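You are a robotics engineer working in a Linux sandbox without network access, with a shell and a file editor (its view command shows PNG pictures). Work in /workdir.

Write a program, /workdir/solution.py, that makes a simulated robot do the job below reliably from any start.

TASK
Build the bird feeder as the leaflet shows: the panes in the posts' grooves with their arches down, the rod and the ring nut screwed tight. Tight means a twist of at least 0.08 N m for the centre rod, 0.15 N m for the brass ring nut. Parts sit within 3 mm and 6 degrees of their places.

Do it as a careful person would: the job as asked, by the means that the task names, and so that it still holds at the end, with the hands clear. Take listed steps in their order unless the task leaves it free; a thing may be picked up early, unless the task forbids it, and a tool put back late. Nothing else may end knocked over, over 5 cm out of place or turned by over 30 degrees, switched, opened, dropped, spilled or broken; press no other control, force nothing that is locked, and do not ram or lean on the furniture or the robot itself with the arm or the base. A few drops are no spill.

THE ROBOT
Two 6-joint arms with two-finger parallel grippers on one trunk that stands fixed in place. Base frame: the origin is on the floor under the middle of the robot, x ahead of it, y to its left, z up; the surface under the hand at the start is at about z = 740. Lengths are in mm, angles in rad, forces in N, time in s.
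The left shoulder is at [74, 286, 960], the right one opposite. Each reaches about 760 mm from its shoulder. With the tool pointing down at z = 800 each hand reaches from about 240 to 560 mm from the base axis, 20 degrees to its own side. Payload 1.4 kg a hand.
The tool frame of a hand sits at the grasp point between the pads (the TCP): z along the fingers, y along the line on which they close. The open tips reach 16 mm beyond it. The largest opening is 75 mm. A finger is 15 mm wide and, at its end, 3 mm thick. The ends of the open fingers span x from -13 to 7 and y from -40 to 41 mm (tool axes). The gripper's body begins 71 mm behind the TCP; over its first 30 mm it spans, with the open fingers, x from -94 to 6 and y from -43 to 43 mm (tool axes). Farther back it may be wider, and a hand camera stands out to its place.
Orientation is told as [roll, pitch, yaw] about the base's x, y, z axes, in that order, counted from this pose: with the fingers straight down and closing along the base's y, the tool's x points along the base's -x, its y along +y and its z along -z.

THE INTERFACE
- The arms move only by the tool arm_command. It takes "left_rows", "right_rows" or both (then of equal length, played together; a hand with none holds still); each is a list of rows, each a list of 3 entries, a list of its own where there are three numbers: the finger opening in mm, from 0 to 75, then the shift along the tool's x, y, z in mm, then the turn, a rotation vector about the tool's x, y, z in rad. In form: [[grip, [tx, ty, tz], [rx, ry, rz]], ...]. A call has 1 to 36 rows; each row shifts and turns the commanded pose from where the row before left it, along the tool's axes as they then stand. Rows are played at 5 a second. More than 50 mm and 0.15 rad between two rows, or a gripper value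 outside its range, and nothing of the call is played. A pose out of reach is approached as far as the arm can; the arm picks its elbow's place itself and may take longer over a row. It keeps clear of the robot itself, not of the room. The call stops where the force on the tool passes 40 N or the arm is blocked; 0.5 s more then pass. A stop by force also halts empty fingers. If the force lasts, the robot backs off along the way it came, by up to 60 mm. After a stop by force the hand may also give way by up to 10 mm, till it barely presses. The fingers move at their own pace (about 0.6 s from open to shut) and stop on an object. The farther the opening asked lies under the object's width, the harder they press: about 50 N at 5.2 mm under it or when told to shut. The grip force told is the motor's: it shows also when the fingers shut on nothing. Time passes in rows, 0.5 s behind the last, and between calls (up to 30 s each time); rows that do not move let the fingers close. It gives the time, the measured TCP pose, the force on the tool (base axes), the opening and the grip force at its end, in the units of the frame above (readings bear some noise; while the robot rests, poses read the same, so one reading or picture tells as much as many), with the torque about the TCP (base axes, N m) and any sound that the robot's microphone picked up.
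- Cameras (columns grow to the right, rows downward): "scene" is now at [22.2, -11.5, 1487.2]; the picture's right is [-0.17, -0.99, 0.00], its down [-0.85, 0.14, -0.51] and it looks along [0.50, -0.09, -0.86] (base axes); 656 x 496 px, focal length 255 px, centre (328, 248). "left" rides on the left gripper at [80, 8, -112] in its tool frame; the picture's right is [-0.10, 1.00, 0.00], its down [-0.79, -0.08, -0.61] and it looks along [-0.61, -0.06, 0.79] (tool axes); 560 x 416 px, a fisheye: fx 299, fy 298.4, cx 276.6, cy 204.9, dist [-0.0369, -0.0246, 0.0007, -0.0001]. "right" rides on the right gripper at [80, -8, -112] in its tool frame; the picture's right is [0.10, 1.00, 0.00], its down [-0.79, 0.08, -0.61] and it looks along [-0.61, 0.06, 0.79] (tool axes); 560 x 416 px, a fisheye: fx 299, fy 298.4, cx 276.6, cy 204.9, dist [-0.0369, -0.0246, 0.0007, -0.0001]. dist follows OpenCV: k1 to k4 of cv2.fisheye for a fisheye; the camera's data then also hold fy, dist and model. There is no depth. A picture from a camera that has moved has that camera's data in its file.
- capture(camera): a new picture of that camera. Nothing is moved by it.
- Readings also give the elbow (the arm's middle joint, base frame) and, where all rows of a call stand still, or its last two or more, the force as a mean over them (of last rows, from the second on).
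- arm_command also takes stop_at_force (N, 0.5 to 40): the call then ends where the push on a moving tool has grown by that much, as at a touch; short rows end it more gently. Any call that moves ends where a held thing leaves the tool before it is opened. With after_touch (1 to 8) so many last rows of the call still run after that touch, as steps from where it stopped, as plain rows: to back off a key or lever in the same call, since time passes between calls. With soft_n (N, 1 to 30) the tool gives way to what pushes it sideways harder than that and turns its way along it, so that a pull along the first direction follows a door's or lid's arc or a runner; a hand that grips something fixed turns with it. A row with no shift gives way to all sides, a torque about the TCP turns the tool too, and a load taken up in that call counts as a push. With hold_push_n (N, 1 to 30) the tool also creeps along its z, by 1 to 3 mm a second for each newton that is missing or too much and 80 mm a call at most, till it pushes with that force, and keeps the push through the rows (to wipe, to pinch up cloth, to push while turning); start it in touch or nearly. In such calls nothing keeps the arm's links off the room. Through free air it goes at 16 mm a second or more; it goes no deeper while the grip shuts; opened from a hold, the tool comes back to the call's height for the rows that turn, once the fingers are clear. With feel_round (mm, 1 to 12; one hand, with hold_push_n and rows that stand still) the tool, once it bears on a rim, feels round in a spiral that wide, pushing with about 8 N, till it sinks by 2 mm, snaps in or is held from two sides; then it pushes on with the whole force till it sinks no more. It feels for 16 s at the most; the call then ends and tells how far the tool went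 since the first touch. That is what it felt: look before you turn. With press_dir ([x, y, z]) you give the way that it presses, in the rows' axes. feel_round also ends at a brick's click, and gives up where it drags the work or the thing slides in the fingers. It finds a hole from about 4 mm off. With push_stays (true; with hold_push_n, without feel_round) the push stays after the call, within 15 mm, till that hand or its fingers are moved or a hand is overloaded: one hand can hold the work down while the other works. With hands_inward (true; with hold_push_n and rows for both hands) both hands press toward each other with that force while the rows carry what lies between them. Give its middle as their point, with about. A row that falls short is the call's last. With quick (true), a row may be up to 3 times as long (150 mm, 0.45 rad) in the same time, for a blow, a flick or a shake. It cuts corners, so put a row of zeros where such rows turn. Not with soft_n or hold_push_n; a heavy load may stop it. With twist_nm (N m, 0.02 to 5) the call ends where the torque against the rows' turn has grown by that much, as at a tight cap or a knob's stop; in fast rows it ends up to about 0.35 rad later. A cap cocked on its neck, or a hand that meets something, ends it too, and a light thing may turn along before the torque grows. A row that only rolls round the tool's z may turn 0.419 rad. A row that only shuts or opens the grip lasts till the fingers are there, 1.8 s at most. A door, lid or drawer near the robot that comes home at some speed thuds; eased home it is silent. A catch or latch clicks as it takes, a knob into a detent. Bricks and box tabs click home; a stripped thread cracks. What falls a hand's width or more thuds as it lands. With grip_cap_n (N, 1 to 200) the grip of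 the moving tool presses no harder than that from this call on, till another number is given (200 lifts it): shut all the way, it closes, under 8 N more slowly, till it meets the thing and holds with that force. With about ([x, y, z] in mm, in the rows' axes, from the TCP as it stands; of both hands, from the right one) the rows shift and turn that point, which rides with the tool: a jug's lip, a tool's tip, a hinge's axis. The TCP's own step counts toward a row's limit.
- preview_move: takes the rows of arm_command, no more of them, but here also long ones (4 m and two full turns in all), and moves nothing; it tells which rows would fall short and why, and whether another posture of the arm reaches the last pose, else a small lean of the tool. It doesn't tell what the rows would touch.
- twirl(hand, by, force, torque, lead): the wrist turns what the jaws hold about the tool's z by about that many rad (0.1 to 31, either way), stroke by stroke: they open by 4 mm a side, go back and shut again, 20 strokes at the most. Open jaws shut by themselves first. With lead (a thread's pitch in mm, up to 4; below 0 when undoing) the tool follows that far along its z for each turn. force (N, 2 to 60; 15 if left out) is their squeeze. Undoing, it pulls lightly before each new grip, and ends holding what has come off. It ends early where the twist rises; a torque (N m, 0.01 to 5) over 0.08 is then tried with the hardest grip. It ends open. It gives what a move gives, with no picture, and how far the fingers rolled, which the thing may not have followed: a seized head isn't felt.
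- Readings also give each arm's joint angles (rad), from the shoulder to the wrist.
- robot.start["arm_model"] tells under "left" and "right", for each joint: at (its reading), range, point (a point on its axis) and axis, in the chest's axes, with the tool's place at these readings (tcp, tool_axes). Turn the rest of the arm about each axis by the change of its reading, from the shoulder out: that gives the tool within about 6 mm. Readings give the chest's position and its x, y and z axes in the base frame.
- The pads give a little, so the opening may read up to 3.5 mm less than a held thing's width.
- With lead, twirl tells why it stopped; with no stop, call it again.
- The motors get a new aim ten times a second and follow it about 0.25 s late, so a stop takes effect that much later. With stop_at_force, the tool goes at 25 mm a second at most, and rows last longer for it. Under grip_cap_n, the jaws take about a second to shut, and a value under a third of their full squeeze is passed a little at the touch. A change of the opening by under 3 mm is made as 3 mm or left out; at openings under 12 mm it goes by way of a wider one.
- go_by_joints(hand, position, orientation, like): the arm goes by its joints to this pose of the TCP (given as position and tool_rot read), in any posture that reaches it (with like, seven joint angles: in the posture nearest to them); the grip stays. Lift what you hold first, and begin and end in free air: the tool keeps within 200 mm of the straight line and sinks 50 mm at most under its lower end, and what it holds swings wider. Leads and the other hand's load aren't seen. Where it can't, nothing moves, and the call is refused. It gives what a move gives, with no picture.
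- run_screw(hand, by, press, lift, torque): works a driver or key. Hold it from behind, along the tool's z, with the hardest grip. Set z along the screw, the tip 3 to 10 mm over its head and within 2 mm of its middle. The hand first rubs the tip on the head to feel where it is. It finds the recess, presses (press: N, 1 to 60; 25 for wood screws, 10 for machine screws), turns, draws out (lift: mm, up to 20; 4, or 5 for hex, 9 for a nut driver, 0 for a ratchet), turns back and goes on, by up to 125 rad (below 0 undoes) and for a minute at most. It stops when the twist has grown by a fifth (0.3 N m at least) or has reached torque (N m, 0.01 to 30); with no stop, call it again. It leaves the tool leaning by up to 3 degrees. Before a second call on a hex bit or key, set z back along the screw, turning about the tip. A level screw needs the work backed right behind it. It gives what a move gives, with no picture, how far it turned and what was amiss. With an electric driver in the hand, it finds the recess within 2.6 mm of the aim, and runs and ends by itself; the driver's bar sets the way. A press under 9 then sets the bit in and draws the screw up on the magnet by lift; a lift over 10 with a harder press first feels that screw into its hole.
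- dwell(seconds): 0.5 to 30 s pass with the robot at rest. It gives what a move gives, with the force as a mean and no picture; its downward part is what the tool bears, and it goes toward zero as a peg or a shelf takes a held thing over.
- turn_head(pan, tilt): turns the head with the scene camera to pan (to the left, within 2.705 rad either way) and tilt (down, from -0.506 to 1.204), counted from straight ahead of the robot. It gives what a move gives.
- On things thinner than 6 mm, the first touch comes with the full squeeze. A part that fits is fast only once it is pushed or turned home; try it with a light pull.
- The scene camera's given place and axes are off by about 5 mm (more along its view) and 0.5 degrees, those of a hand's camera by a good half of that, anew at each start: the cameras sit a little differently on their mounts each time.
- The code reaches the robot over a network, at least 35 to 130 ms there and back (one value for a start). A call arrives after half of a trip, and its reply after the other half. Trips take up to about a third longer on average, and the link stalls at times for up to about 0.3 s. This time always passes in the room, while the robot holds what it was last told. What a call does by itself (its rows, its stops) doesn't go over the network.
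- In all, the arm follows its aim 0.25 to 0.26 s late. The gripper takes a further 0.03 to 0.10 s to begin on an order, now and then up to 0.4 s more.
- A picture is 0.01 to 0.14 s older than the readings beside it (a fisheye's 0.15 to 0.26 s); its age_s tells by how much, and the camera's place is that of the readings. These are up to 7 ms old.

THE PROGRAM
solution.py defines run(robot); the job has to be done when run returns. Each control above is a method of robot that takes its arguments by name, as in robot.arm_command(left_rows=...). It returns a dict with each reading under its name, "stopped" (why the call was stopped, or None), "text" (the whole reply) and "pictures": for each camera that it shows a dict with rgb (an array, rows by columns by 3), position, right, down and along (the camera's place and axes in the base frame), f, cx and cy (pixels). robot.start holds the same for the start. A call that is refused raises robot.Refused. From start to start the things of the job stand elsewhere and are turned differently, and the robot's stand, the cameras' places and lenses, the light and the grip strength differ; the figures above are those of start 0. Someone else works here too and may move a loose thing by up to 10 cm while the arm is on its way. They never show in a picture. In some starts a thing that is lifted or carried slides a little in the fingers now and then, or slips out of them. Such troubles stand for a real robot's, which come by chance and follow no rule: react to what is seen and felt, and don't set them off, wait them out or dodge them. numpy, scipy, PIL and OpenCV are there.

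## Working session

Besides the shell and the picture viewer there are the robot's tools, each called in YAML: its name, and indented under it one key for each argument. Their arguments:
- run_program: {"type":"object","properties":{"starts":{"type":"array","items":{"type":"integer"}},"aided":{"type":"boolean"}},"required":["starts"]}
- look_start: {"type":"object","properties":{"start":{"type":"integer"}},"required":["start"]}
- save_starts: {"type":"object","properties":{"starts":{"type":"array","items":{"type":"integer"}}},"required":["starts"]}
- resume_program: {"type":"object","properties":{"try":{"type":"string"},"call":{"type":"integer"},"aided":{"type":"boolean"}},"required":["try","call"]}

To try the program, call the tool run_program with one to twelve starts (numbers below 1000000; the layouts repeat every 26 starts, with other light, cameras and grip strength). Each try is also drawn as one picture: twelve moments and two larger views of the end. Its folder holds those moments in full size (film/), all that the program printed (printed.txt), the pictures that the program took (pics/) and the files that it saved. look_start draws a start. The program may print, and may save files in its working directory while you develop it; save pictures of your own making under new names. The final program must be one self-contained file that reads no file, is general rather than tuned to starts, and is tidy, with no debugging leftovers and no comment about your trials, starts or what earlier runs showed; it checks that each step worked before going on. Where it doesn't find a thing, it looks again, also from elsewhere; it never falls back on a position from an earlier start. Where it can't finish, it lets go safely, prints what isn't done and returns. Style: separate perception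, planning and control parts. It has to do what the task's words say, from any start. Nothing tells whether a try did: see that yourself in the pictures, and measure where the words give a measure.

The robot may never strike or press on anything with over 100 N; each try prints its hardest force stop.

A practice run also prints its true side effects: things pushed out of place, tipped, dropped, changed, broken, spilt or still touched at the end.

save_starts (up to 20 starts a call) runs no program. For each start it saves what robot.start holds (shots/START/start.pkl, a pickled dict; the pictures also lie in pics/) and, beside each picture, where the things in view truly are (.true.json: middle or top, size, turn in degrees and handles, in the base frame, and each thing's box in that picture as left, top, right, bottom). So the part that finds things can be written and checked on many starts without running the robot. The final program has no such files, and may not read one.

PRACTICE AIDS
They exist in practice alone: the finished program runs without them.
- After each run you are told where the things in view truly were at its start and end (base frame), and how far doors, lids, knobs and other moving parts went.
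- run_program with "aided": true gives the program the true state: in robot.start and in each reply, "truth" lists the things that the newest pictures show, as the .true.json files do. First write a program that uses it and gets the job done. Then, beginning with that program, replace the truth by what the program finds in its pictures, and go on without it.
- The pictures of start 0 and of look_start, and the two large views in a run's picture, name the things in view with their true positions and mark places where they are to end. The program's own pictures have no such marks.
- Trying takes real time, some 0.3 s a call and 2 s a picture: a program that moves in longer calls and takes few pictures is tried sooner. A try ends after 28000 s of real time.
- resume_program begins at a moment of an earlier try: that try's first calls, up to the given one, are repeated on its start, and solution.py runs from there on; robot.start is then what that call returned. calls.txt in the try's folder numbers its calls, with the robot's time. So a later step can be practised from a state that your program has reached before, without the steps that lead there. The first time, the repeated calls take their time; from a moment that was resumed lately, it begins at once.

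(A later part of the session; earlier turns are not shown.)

```bash
cd /workdir && ls && wc -l src/* tmp/*.py
```

```text
build.py
pics
runs
shots
solution.py
src
start0
tmp
   141 src/a_geom.py
   154 src/b_shape.py
    51 src/c_robot.py
   245 src/c_things.py
   258 src/d_vision.py
   174 src/e_arm.py
    79 src/f_world.py
   140 src/g_find.py
   207 src/i_route.py
    35 src/j_grasp.py
    69 src/m_drive.py
  1553 tmp/_all.py
    18 tmp/an1.py
    10 tmp/an10.py
     5 tmp/an11.py
    15 tmp/an12.py
    15 tmp/an13.py
    10 tmp/an14.py
    11 tmp/an15.py
    34 tmp/an16.py
    12 tmp/an2.py
     6 tmp/an3.py
    12 tmp/an4.py
    33 tmp/an5.py
    32 tmp/an6.py
    46 tmp/an7.py
    22 tmp/an8.py
    47 tmp/an9.py
    45 tmp/ba.py
    60 tmp/cal.py
    30 tmp/cam.py
    88 tmp/exlib.py
    66 tmp/gather.py
    29 tmp/lib.py
    12 tmp/mont.py
    14 tmp/rec.py
     7 tmp/sheet.py
    35 tmp/sites.py
    27 tmp/t1.py
    23 tmp/t2.py
    20 tmp/t3.py
    23 tmp/t4.py
    39 tmp/t5.py
     8 tmp/t6.py
    25 tmp/t7.py
    18 tmp/t8.py
    13 tmp/t9.py
     7 tmp/zoom.py
  4023 total
```

```bash
cd /workdir && cat src/a_geom.py src/b_shape.py src/c_robot.py
```

```text
"""Builds the bird feeder with two arms, guided by the hand cameras.

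The file has five parts: geometry, the shapes of the things, perception, planning, and control with the job's steps.
Lengths are in mm, angles in rad; a pose is a 4 x 4 matrix.
"""
import functools
import itertools
import math
import re

import cv2
import numpy as np
from scipy.sparse.csgraph import dijkstra
from scipy.spatial import ConvexHull
from scipy.spatial.transform import Rotation

cv2.setNumThreads(1)

# ======================================================================================================================
# Geometry
# ======================================================================================================================

X, Y, Z = np.eye(3)
PI = math.pi
TABLE = 740.0
TOOL_DOWN = np.diag([-1.0, 1.0, -1.0])


def vec(*values):
    return np.array(values, float)


def norm(v):
    return float(np.linalg.norm(v))


def unit(v):
    v = np.asarray(v, float)
    return v / (np.linalg.norm(v, axis=-1, keepdims=True) + 1e-12)


def cross(a, b):
    a, b = np.asarray(a), np.asarray(b)
    return np.stack([a[..., 1] * b[..., 2] - a[..., 2] * b[..., 1], a[..., 2] * b[..., 0] - a[..., 0] * b[..., 2],
                     a[..., 0] * b[..., 1] - a[..., 1] * b[..., 0]], -1)


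def wrap(angle, period=2 * PI):
    return (angle + period / 2) % period - period / 2


def rot(v):
    """The rotation matrix of a rotation vector."""
    return cv2.Rodrigues(np.asarray(v, float))[0]


def rotvec(r):
    """The rotation vector of a rotation matrix."""
    w = vec(r[2, 1] - r[1, 2], r[0, 2] - r[2, 0], r[1, 0] - r[0, 1]) / 2
    s, c = norm(w), (r[0, 0] + r[1, 1] + r[2, 2] - 1) / 2
    if c < -0.99:
        return cv2.Rodrigues(np.ascontiguousarray(r[:3, :3]))[0].ravel()
    return w * math.atan2(s, c) / s if s > 1e-9 else w


def pose(p=(0, 0, 0), r=None):
    t = np.eye(4)
    t[:3, 3] = p
    if r is not None:
        t[:3, :3] = r
    return t


def shift(x, y, z):
    return pose((x, y, z))


def turn(v):
    return pose(r=rot(v))


def flat(x, y, z, yaw):
    return pose((x, y, z), rot(Z * yaw))


def spun(t, pivot, yaw):
    """A pose turned round the upright through a point."""
    return pose(pivot, rot(Z * yaw)) @ pose(-np.asarray(pivot)) @ t


def yaw_of(t):
    return math.atan2(t[1, 0], t[0, 0])


def inv(t):
    return pose(-t[:3, :3].T @ t[:3, 3], t[:3, :3].T)


def inv_all(ts):
    back = np.zeros_like(ts)
    back[..., :3, :3] = np.swapaxes(ts[..., :3, :3], -1, -2)
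    back[..., :3, 3:] = -back[..., :3, :3] @ ts[..., :3, 3:]
    back[..., 3, 3] = 1
    return back


def carry(t, points):
    return np.asarray(points, float) @ t[:3, :3].T + t[:3, 3]


def step(v):
    """The pose of a shift v[:3] and a rotation vector v[3:]."""
    return pose(v[:3], rot(v[3:]))


def offset(a, b):
    """The step that leads from pose a to pose b, in a's axes."""
    d = inv(a) @ b
    return np.r_[d[:3, 3], rotvec(d)]


def adjoint(t):
    """Takes a small step at pose t, given in its axes, to the same motion as a step of the frame that t is given in."""
    a = np.zeros((6, 6))
    a[:3, :3] = a[3:, 3:] = t[:3, :3]
    a[:3, 3:] = cross(t[:3, 3], t[:3, :3].T).T
    return a


def between(a, b, share):
    """The pose so far along the straight way from pose a to pose b."""
    return a @ step(offset(a, b) * share)


def angle_between(a, b):
    return math.atan2(norm(cross(a, b)), float(np.dot(a, b)))


def rotation_onto(a, b):
    """The least rotation that takes direction a to direction b."""
    return rot(unit(cross(a, b)) * angle_between(a, b))


# ======================================================================================================================
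# Shapes
# ======================================================================================================================

LIT, BRINK, SKIN, ANY = range(4)


class Shape:
    """A thing's convex solids (for hiding and for collisions) and the edges by which it is found in pictures.

    A LIT edge borders a face that is brighter than what lies beyond it; so does a BRINK, which shows only while the
    next face is turned away. A SKIN edge is an outline with the thing's colour inside, an ANY edge one of any contrast.
    """

    def __init__(self, colour, grain=8.0):
        self.colour, self.grain = colour, grain
        self.solids, self.rounds, self._edges = [], [], []

    def solid(self, corners):
        corners = np.asarray(corners, float)
        planes = np.unique(ConvexHull(corners).equations.round(5), axis=0)
        self.solids.append((planes, corners, self.grain))

    def line(self, a, b, face, other, kind, pitch=4.0):
        """An edge from a to b between a face and another, both given by their normals."""
        a, b = np.asarray(a, float), np.asarray(b, float)
        n = max(2, round(norm(b - a) / pitch))
        margin = min(0.3, 1.5 / norm(b - a))
        for s in np.linspace(margin, 1 - margin, n):
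            self._edges.append(np.r_[a + s * (b - a), unit(b - a), unit(face), unit(other), kind])

    def square(self, x, y, z, half_x, half_y, hole=False, pitch=4.0):
        """The LIT border of a level face, or of a hole in it."""
        for d, e, half, length in ((X, Y, half_x, half_y), (Y, X, half_y, half_x)):
            for s in (-1, 1):
                middle = vec(x, y, z) + s * half * d
                self.line(middle - length * e, middle + length * e, Z, -s * d if hole else s * d, LIT, pitch)

    def mortise(self, x, y, z, half, chamfer):
        """A square hole with a chamfer in a level face."""
        for (d, e), s in itertools.product(((X, Y), (Y, X)), (-1, 1)):
            low, high = vec(x, y, z - chamfer) + s * half * d, vec(x, y, z) + s * (half + chamfer) * d
            self.line(low - half * e, low + half * e, Z - s * d, -s * d, LIT, 2.4)
            self.line(high - half * e, high + half * e, Z, Z - s * d, BRINK, 2.4)

    def bore(self, t, radius, chamfer=0.0):
        """A round hole in the face that looks along the z of pose t."""
        if chamfer:
            self.circle(t @ shift(0, 0, -chamfer), radius, (-1, 1), (-1, 0), LIT)
            self.circle(t, radius + chamfer, (0, 1), (-1, 1), BRINK)
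        else:
            self.circle(t, radius, (0, 1), (-1, 0), LIT)

    def circle(self, t, radius, face, other, kind):
        """A circle round the z of pose t between two faces, their normals given outward and along z."""
        for a in np.linspace(0, 2 * PI, int(np.clip(radius * 2.2 + 0.37, 12, 48)), endpoint=False):
            axes = np.array([t[:3, :3] @ vec(math.cos(a), math.sin(a), 0), t[:3, 2]])
            self._edges.append(np.r_[t[:3, 3] + radius * axes[0], cross(axes[1], axes[0]), unit(face @ axes),
                                     unit(other @ axes), kind])

    def box(self, low, high, kind=None, pitch=4.0):
        ends = np.sort(np.array([low, high], float), 0)
        self.solid(list(itertools.product(*ends.T)))
        if kind is None:
            return
        for i, j, k in ((0, 1, 2), (1, 2, 0), (2, 0, 1)):
            for sj, sk in itertools.product((0, 1), (0, 1)):
                a, b = ends.copy()
                a[j] = b[j] = ends[sj, j]
                a[k] = b[k] = ends[sk, k]
                self.line(a, b, np.eye(3)[j] * (2 * sj - 1), np.eye(3)[k] * (2 * sk - 1), kind, pitch)

    def cone(self, t, z0, r0, z1, r1, kind=SKIN, ends=(True, True)):
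        """A cylinder or a frustum round the z of pose t."""
        a = np.linspace(0, 2 * PI, 12, endpoint=False)
        self.solid(carry(t, np.vstack([np.c_[r * np.cos(a), r * np.sin(a), np.full(12, z)]
                                       for z, r in ((z0, r0), (z1, r1))])))
        if kind is None:
            return
        self.rounds.append((t, z0, r0, z1, r1, kind))
        for shown, z, r, face in zip(ends, (z0, z1), (r0, r1), (-1, 1)):
            if shown:
                self.circle(t @ shift(0, 0, z), r, (0, face), (1, (r0 - r1) / (z1 - z0)), kind)

    def done(self):
        self.edges = np.array(self._edges).reshape(-1, 13)
        corners = np.vstack([solid[1] for solid in self.solids])
        self.low, self.high = corners.min(0), corners.max(0)
        self.middle = (self.low + self.high) / 2
        self.radius = float(np.linalg.norm(corners - self.middle, axis=1).max())
        most = max(len(solid[0]) for solid in self.solids)
        self.planes = np.array([np.vstack([p] + [p[:1]] * (most - len(p))) for p, _, _ in self.solids])
        self.corners = corners
        return self

    def beads(self):
        """Small balls (x, y, z, radius) spread over the surface; they stand for the shape when it is moved."""
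        beads = []
        for _, corners, grain in self.solids:
            points = [corners]
            for a, b, c in corners[ConvexHull(corners).simplices]:
                n = math.ceil(2 * max(norm(b - a), norm(c - a), norm(c - b)) / grain)
                u, v = np.triu_indices(n + 1)
                points.append(a + np.outer(u / n, b - a) + np.outer(1 - v / n, c - a))
            points = np.vstack(points)
            points = points[np.unique(np.floor(points / grain), axis=0, return_index=True)[1]]
            beads.append(np.c_[points, np.full(len(points), 0.35 * grain)])
        return np.vstack(beads)

    def outline(self, eye):
        """The edges that face an eye: their points, the directions along, outward and off the surface, and kinds."""
        e = self.edges
        sight = unit(eye - e[:, :3])
        face, other = (e[:, 6:9] * sight).sum(1), (e[:, 9:12] * sight).sum(1)
        lit = e[:, 12:] <= BRINK
        shown = np.choose(np.minimum(e[:, 12], 2).astype(int), [face > 0.2, (face > 0.2) & (other < 0), face * other < 0])
        outward = unit(np.where(lit, e[:, 9:12] - e[:, 6:9] * (e[:, 6:9] * e[:, 9:12]).sum(1, keepdims=True),
                                e[:, 6:9] + e[:, 9:12]))
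        rows = [np.c_[e[:, :6], outward, np.where(lit, 2 * e[:, 6:9], 0.3 * outward), e[:, 12]][shown]]
        for t, z0, r0, z1, r1, kind in self.rounds:
            x, y, z = carry(inv(t), eye)
            cosine = (r0 + (r1 - r0) * (z - z0) / (z1 - z0)) / (math.hypot(x, y) + 1e-9)
            if abs(cosine) > 0.97:
                continue
            length = math.hypot(z1 - z0, r1 - r0)
            margin = min(0.3, 1.5 / length)
            s = np.linspace(margin, 1 - margin, max(2, round(length / 3)))[:, None]
            for side in (-1, 1):
                a = math.atan2(y, x) + side * math.acos(cosine)
                out = vec(math.cos(a), math.sin(a), 0)
                p0, p1 = carry(t, [out * r0 + Z * z0, out * r1 + Z * z1])
                out = unit(t[:3, :3] @ (out + Z * (r0 - r1) / (z1 - z0)))
                rest = np.r_[unit(p1 - p0), out, 0.3 * out, kind]
                rows.append(np.c_[p0 + s * (p1 - p0), np.tile(rest, (len(s), 1))])
        rows = np.vstack(rows)
        return rows[:, :3], rows[:, 3:6], rows[:, 6:9], rows[:, 9:12], rows[:, 12].astype(int)

    def hides(self, eye, points, swell=0.0):
        """Which points the solids hide from an eye (all in the shape's frame)."""
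        normals, offsets = self.planes[..., :3], self.planes[..., 3]
        start = (normals @ eye + offsets - swell)[..., None]
        slope = normals @ (points - eye).T
        with np.errstate(divide="ignore", invalid="ignore"):
            s = -start / slope
        enter = np.where(slope < 0, s, -np.inf).max(1)
        leave = np.where(slope >= 0, s, np.inf).min(1)
        return ((enter < leave) & (enter < 1) & (leave > 0)).any(0)

    def distance(self, points):
        """A lower bound of each point's distance from the solids (in the shape's frame)."""
        return (self.planes[..., :3] @ points.T + self.planes[..., 3:]).max(1).min(0)


def finger_shape(side):
    """A finger, with its pad in the plane y = 0."""
    s = Shape("dark")
    sections = [(16, -4.5, 2.5), (-14.5, -29, 6.7), (-51.6, -58, 22.2), (-62, -90, 22.5)]
    for grain, pair in zip((4, 8, 12), zip(sections, sections[1:])):
        s.grain = grain
        s.solid([(x, side * y, z) for z, back, thick in pair for x in (back, 7) for y in (0, thick)])
    outer = [(7, side * 1.6, 14), (7, side * 6.7, -14.5), (7, side * 22.2, -51.6)]
    inner = [(-4.5, 0, 16), (-26.4, side * 0.4, -10), (-40, side * 0.7, -30)]
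    for a, b in zip(outer, outer[1:]):
        s.line(a, b, X, side * Y + 0.2 * Z, SKIN, 3)
    for a, b in zip(inner, inner[1:]):
        s.line(a, b, -side * Y, Z - X, SKIN, 3)
    return s.done()


def gripper_shape():
    s = Shape("dark", 11)
    s.box((-94, -43, -98), (7, 43, -62))
    s.grain = 18
    s.cone(shift(-44, 0, 0), -200, 30, -98, 30, None)
    return s.done()


def camera_shape(side):
    """A hand camera's case and bracket, in the tool's frame."""
    s = Shape("dark", 10)
    case = pose((82, side * 8, -114.5), rot(Y * -0.66))
    s.solid(carry(case, list(itertools.product((-12, 12), (-12, 12), (-22, 0)))))
    s.solid([(x, y + dy, z + dz) for x, y, z in ((-16, 0, -124), (85, side * 8, -124))
             for dy in (-6, 6) for dz in (-6, 6)])
    return s.done()


def limb_shape(*rods):
    """A link of an arm, made of round rods, each given by its two ends and its radius."""
    s = Shape("dark", 26)
    for a, b, radius in rods:
        s.cone(pose(a, rotation_onto(Z, vec(*b) - a)), 0, radius, norm(vec(*b) - a), radius, None)
    return s.done()


def plate_shape():
    """The plate that the arms stand on, with their feet."""
    s = Shape("dark")
    s.box((-200, -440, 787), (164, 440, 857))
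    for side in (-1, 1):
        s.cone(shift(60, side * 300, 0), 857, 50, 900, 50, None)
    return s.done()
```

```bash
cd /workdir && cat src/c_things.py
```

```text
# Each part's origin is the middle of the face that it sits on when it is built in; z is up.
FLOOR, RIM, RECESS, BASE_STUD = 25.0, 39.0, 10.0, 10.0
POST_LENGTH, TENON, POST_AT = 100.0, 10.0, 45.0
ROD_LENGTH, ROD_STUD = 160.0, 26.0
FRAME_HEIGHT, ROOF_HEIGHT, ROOF_PLUG, WASHER_HEIGHT = 12.0, 53.5, 8.0, 9.5
SIDES = (-1, 1)
CORNERS = tuple(itertools.product(SIDES, SIDES))


def base_shape():
    s = Shape("wood", 14)
    s.box((-120, -90, 0), (120, 90, FLOOR))
    s.cone(pose(), FLOOR, 3, FLOOR + BASE_STUD, 3, None)
    for k in SIDES:
        s.box((-120, k * 76, FLOOR), (120, k * 90, RIM))
        s.box((k * 106, -90, FLOOR), (k * 120, 90, RIM))
        s.bore(shift(k * 82, 0, FLOOR), 18.8, 1.0)
    for k, m in CORNERS:
        s.bore(shift(k * 113, m * 35, RIM), 3.5, 1.0)
        s.bore(shift(k * 35, m * 83, RIM), 3.5, 1.0)
        s.mortise(k * POST_AT, m * POST_AT, FLOOR, 4.7, 1.0)
    s.square(0, 0, RIM, 120, 90, pitch=7.7)
    s.square(0, 0, RIM, 106, 76, True, pitch=7.7)
    return s.done()


def holder_shape(long, wide, high, holes=(), bore=0.0, chamfer=0.0):
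    """A wooden holder that is screwed to the table."""
    s = Shape("wood")
    s.box((-long, -wide, 0), (long, wide, high))
    s.square(0, 0, high, long, wide, pitch=5.1)
    for x, y in holes:
        s.bore(shift(x, y, high), bore, chamfer)
    return s.done()


def rod_shape(radius=6.85, length=ROD_LENGTH):
    s = Shape("steel", 5)
    s.cone(pose(), 0, radius, length, radius, ANY)
    s.cone(pose(), length, 3, length + ROD_STUD, 3, None)
    return s.done()


def cone_shape():
    s = Shape("yellow")
    s.cone(pose(), 0, 31.3, 24, 13, ends=(True, False))
    s.cone(pose(), 24, 13, 37.7, 13, ends=(False, True))
    s.bore(shift(0, 0, 37.7), 7.6)
    return s.done()


def cup_shape(radius=17.4, high=33.6, inner=15.3):
    s = Shape("blue")
    s.cone(pose(), 0, radius, high, radius)
    s.bore(shift(0, 0, high), inner)
    return s.done()


def post_shape(half=7.85):
    """A post; its grooves face along +x and +y."""
    s = Shape("red", 5)
    s.box((-half, -half, 0), (half, half, POST_LENGTH), SKIN, 3.1)
    s.box((-3.9, -3.9, 0.7 - TENON), (3.9, 3.9, 0), SKIN, 2.3)
    s.box((-3.9, -3.9, POST_LENGTH), (3.9, 3.9, POST_LENGTH + TENON - 0.7), SKIN, 2.3)
    for (d, e), k in itertools.product(((X, Y), (Y, X)), SIDES):
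        foot = half * d + 2.2 * k * e
        s.line(foot + 2 * Z, foot + (POST_LENGTH - 14) * Z, d, -k * e, LIT, 5.3)
    return s.done()


def pane_shape():
    s = Shape("glass", 6)
    s.box((-40, -1.5, 0), (40, 1.5, 98), SKIN, 3.1)
    return s.done()


def frame_shape():
    s = Shape("wood")
    for k in SIDES:
        s.box((-58, k * 30, 0), (58, k * 58, FRAME_HEIGHT))
        s.box((k * 30, -58, 0), (k * 58, 58, FRAME_HEIGHT))
    s.square(0, 0, FRAME_HEIGHT, 58, 58, pitch=5.1)
    s.square(0, 0, FRAME_HEIGHT, 30, 30, True, 5.1)
    for k, m in CORNERS:
        s.mortise(k * POST_AT, m * POST_AT, FRAME_HEIGHT, 4.7, 0.9)
    return s.done()


def perch_shape(half=49.0, radius=6.0, high=20.0, leg=5.15):
    s = Shape("green", 5)
    s.cone(pose(Z * high, rot(Y * PI / 2)), -half, radius, half, radius)
    for k in SIDES:
        s.cone(shift(k * 35, 0, 0), 0, leg, high - radius, leg, ends=(True, False))
        s.cone(shift(k * 35, 0, 0), -11, 3, 0, 3, None)
    return s.done()


def roof_shape():
    s = Shape("green", 12)
    rings = [[(k * r, m * r, z) for k, m in ((1, 1), (-1, 1), (-1, -1), (1, -1))]
             for r, z in ((80, 0), (80, 3.5), (12, 38.7))]
    s.solid(np.vstack(rings))
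    s.box((-29, -29, -ROOF_PLUG), (29, 29, 0))
    slopes = [rot(Z * i * PI / 2) @ vec(35.2, 0, 68) for i in range(5)]
    for i in range(4):
        s.line(rings[0][i - 1], rings[0][i], -Z, slopes[i] * (1, 1, 0), SKIN, 5.1)
        s.line(rings[1][i - 1], rings[1][i], slopes[i], slopes[i] * (1, 1, 0), SKIN, 5.1)
        s.line(rings[1][i], rings[2][i], slopes[i], slopes[i + 1], SKIN, 5.1)
    s.grain = 5
    s.cone(pose(), 38.7, 13.75, ROOF_HEIGHT, 13.75, ANY, (False, True))
    s.bore(shift(0, 0, ROOF_HEIGHT), 7.8)
    return s.done()


def washer_shape(radius=16.8, high=WASHER_HEIGHT):
    s = Shape("copper", 5)
    s.cone(pose(), 0, radius, high, radius)
    s.bore(shift(0, 0, high), 3.5)
    return s.done()


def nut_shape(radius=12.4, high=17.6, middle=31.0, ring=11.0, wire=2.2):
    """The ring nut; its ring lies in the plane y = 0."""
    s = Shape("brass", 5)
    s.cone(pose(), 0, radius, high, radius)
    s.bore(turn(X * PI), 3.2)
    centres = [vec(ring * math.sin(a), 0, middle + ring * math.cos(a)) for a in np.arange(13) * PI / 6]
    for a, b in zip(centres, centres[1:]):
        s.cone(pose(a, rotation_onto(Z, b - a)), 0, wire, norm(b - a), wire, ends=(False, False))
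    return s.done()


def joined_shape(shape, poses):
    """The solids of several like things as one shape."""
    s = Shape(shape.colour)
    for t, (_, corners, _) in itertools.product(poses, shape.solids):
        s.solid(carry(t, corners))
    return s.done()


def zone_shape(low, high):
    s = Shape("dark")
    s.box(low, high)
    return s.done()


class Kind:
    """What is known of a sort of thing beforehand: its shape, how it may lie, and how it may be gripped.

    folds tells in how many steps round its z it looks the same (0: in any), entry how deep it goes into its seat.
    """

    def __init__(self, name, shape, folds, entry=0.0, squeeze=200.0, lying=()):
        self.name, self.shape, self.folds, self.entry, self.squeeze = name, shape, folds, entry, squeeze
        self.spins = np.array([turn(Z * a) for a in np.linspace(0, 2 * PI, folds or 24, endpoint=False)])
        self.upright = (self.resting(pose()), 2 * PI / folds if folds else 0)
        self.lying = [(self.resting(turn(way)), 2 * PI) for way in lying]
        self.grasps, self.widths, self.costs = np.zeros((0, 4, 4)), np.zeros(0), np.zeros(0)

    def resting(self, t):
        return shift(0, 0, -carry(t, self.shape.corners)[:, 2].min()) @ t

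    def pinch(self, point, closing, way, width, depth, tilts, cost=0.0):
        """Adds grasps: the pads close on a point that lies so deep beyond the TCP; the way in is tilted round them."""
        for tilt in tilts:
            along = rot(np.multiply(closing, tilt)) @ way
            tool = pose(point, np.c_[cross(closing, along), closing, along]) @ shift(2, 0, -depth)
            self.grasps = np.concatenate([self.grasps, [tool]])
            self.widths, self.costs = np.r_[self.widths, width], np.r_[self.costs, cost + 0.3 * min(abs(tilt), 1)]


def fan(most, pitch=0.2):
    return np.arange(-most, most + 1e-6, pitch)


BASE = Kind("base", base_shape(), 2)
for along, sign in itertools.product((-55, 0, 55), SIDES):
    BASE.pinch((along, 83, 34), sign * Y, -Z, 14, 10, fan(0.9, 0.3), abs(along) / 150)
    BASE.pinch((113, 0.6 * along, 34), sign * X, -Z, 14, 10, fan(0.9, 0.3), 0.2 + abs(along) / 150)

ROD = Kind("rod", rod_shape(), 0, BASE_STUD, lying=[X * PI / 2])
for height, extra in ((146, 0), (115, 0.1), (80, 0.2), (40, 0.6)):
    ROD.pinch((0, 0, height), X, -Z, 14, 2 if height > 100 else 12, fan(1.6), extra)

CONE = Kind("cone", cone_shape(), 0, ROD_LENGTH + ROD_STUD, lying=[X * 2.03])
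CONE.pinch((0, 0, 31), X, -Z, 26, 10, fan(1.5, 0.15))

CUP = Kind("cup", cup_shape(), 0, RECESS, 20.0, lying=[X * PI / 2])
CUP.pinch((0, 0, 25), X, -Z, 36, 8, fan(1.6))

POST = Kind("post", post_shape(), 1, TENON, lying=[X * PI / 2, -X * PI / 2, Y * PI / 2, -Y * PI / 2])
for closing, (height, extra) in itertools.product((X, Y, -X, -Y), ((84, 0), (50, 0.3))):
    POST.pinch((0, 0, height), closing, -Z, 16, 2 if height > 60 else 9, fan(1.6), extra)

PANE = Kind("pane", pane_shape(), 2, POST_LENGTH, lying=[X * PI / 2])
for across in (-24, -12, 0, 12, 24):
    PANE.pinch((across, 0, 90), Y, -Z, 3, 9, fan(1.05, 0.15), abs(across) / 100)
for across, height in itertools.product((-28, 28), (25, 55)):
    PANE.pinch((across, 0, height), Y, -np.sign(across) * X, 3, 6, fan(0.6, 0.3), 0.4)

FRAME = Kind("frame", frame_shape(), 4, TENON)
for along, sign in itertools.product((-15, 0, 15), SIDES):
    FRAME.pinch((44, along, 7.5), sign * X, -Z, 28, 12, fan(0.9, 0.15), abs(along) / 150)

PERCH = Kind("perch", perch_shape(), 2, 11.0, lying=[X * PI / 2])
for along, angle in itertools.product((-17, 0, 17), np.radians((-90, -45, -30, -18, 0, 18, 30, 45, 90))):
    closing, way = rot(X * angle) @ Y, rot(X * angle) @ -Z
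    PERCH.pinch((along, 0, 20), closing, way, 12, 13 if abs(angle) > 1 else 10, fan(0.8), abs(along) / 100)

ROOF = Kind("roof", roof_shape(), 4, 74.0)
for angle in np.radians((0, 22.5, 45, 67.5)):
    ROOF.pinch((0, 0, 47), rot(Z * angle) @ X, -Z, 28, 11, fan(0.8))

WASHER = Kind("washer", washer_shape(), 0, 20.0)
WASHER.pinch((0, 0, 6.5), X, -Z, 34, 12.5, fan(0.8, 0.1))

NUT = Kind("nut", nut_shape(), 2, 10.0, lying=[X * PI / 2])
NUT.pinch((0, 0, 9), X, -Z, 25, 10, fan(2.4))
NUT.pinch((0, 0, 9), Y, -Z, 25, 10, fan(2.4))
NUT.pinch((0, 0, 33), Y, -Z, 4.4, 4, fan(1.6))

PERCH_BLOCK = Kind("perch block", holder_shape(85, 55, 17, itertools.product(43 * (np.arange(4) - 1.5), (-35, 35)),
                                               3.9, 0.6), 2)
POST_RACK = Kind("post rack", holder_shape(85.5, 17, 16), 2)
PANE_RACK = Kind("pane rack", holder_shape(75, 48, 28), 2)
ROD_BLOCK = Kind("rod block", holder_shape(22, 22, 43, [(0, 0)], 8.6), 4)

# What each holder holds, and where.
STOCK = {POST_RACK: (POST, [shift(46 * i - 69, 0, 16) for i in range(4)]),
         PANE_RACK: (PANE, [flat(40 * i - 60, 0, 4, PI / 2) for i in range(4)]),
         ROD_BLOCK: (ROD, [shift(0, 0, 4)])}

# The parts' places on the base.
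EAVE = FLOOR + POST_LENGTH + FRAME_HEIGHT
QUARTERS = [turn(Z * i * PI / 2) for i in range(4)]
SEATS = {ROD: [shift(0, 0, FLOOR)], CONE: [shift(0, 0, FLOOR)],
         CUP: [shift(k * 82, 0, FLOOR - RECESS) for k in SIDES],
         POST: [quarter @ shift(-POST_AT, -POST_AT, FLOOR) for quarter in QUARTERS],
         PANE: [quarter @ shift(0, POST_AT, FLOOR) for quarter in QUARTERS],
         FRAME: [shift(0, 0, FLOOR + POST_LENGTH)],
         PERCH: [quarter @ shift(0, 113 if i % 2 else 83, RIM) for i, quarter in enumerate(QUARTERS)],
         ROOF: [shift(0, 0, EAVE)], WASHER: [shift(0, 0, EAVE + ROOF_HEIGHT)],
         NUT: [shift(0, 0, EAVE + ROOF_HEIGHT + WASHER_HEIGHT)]}
```

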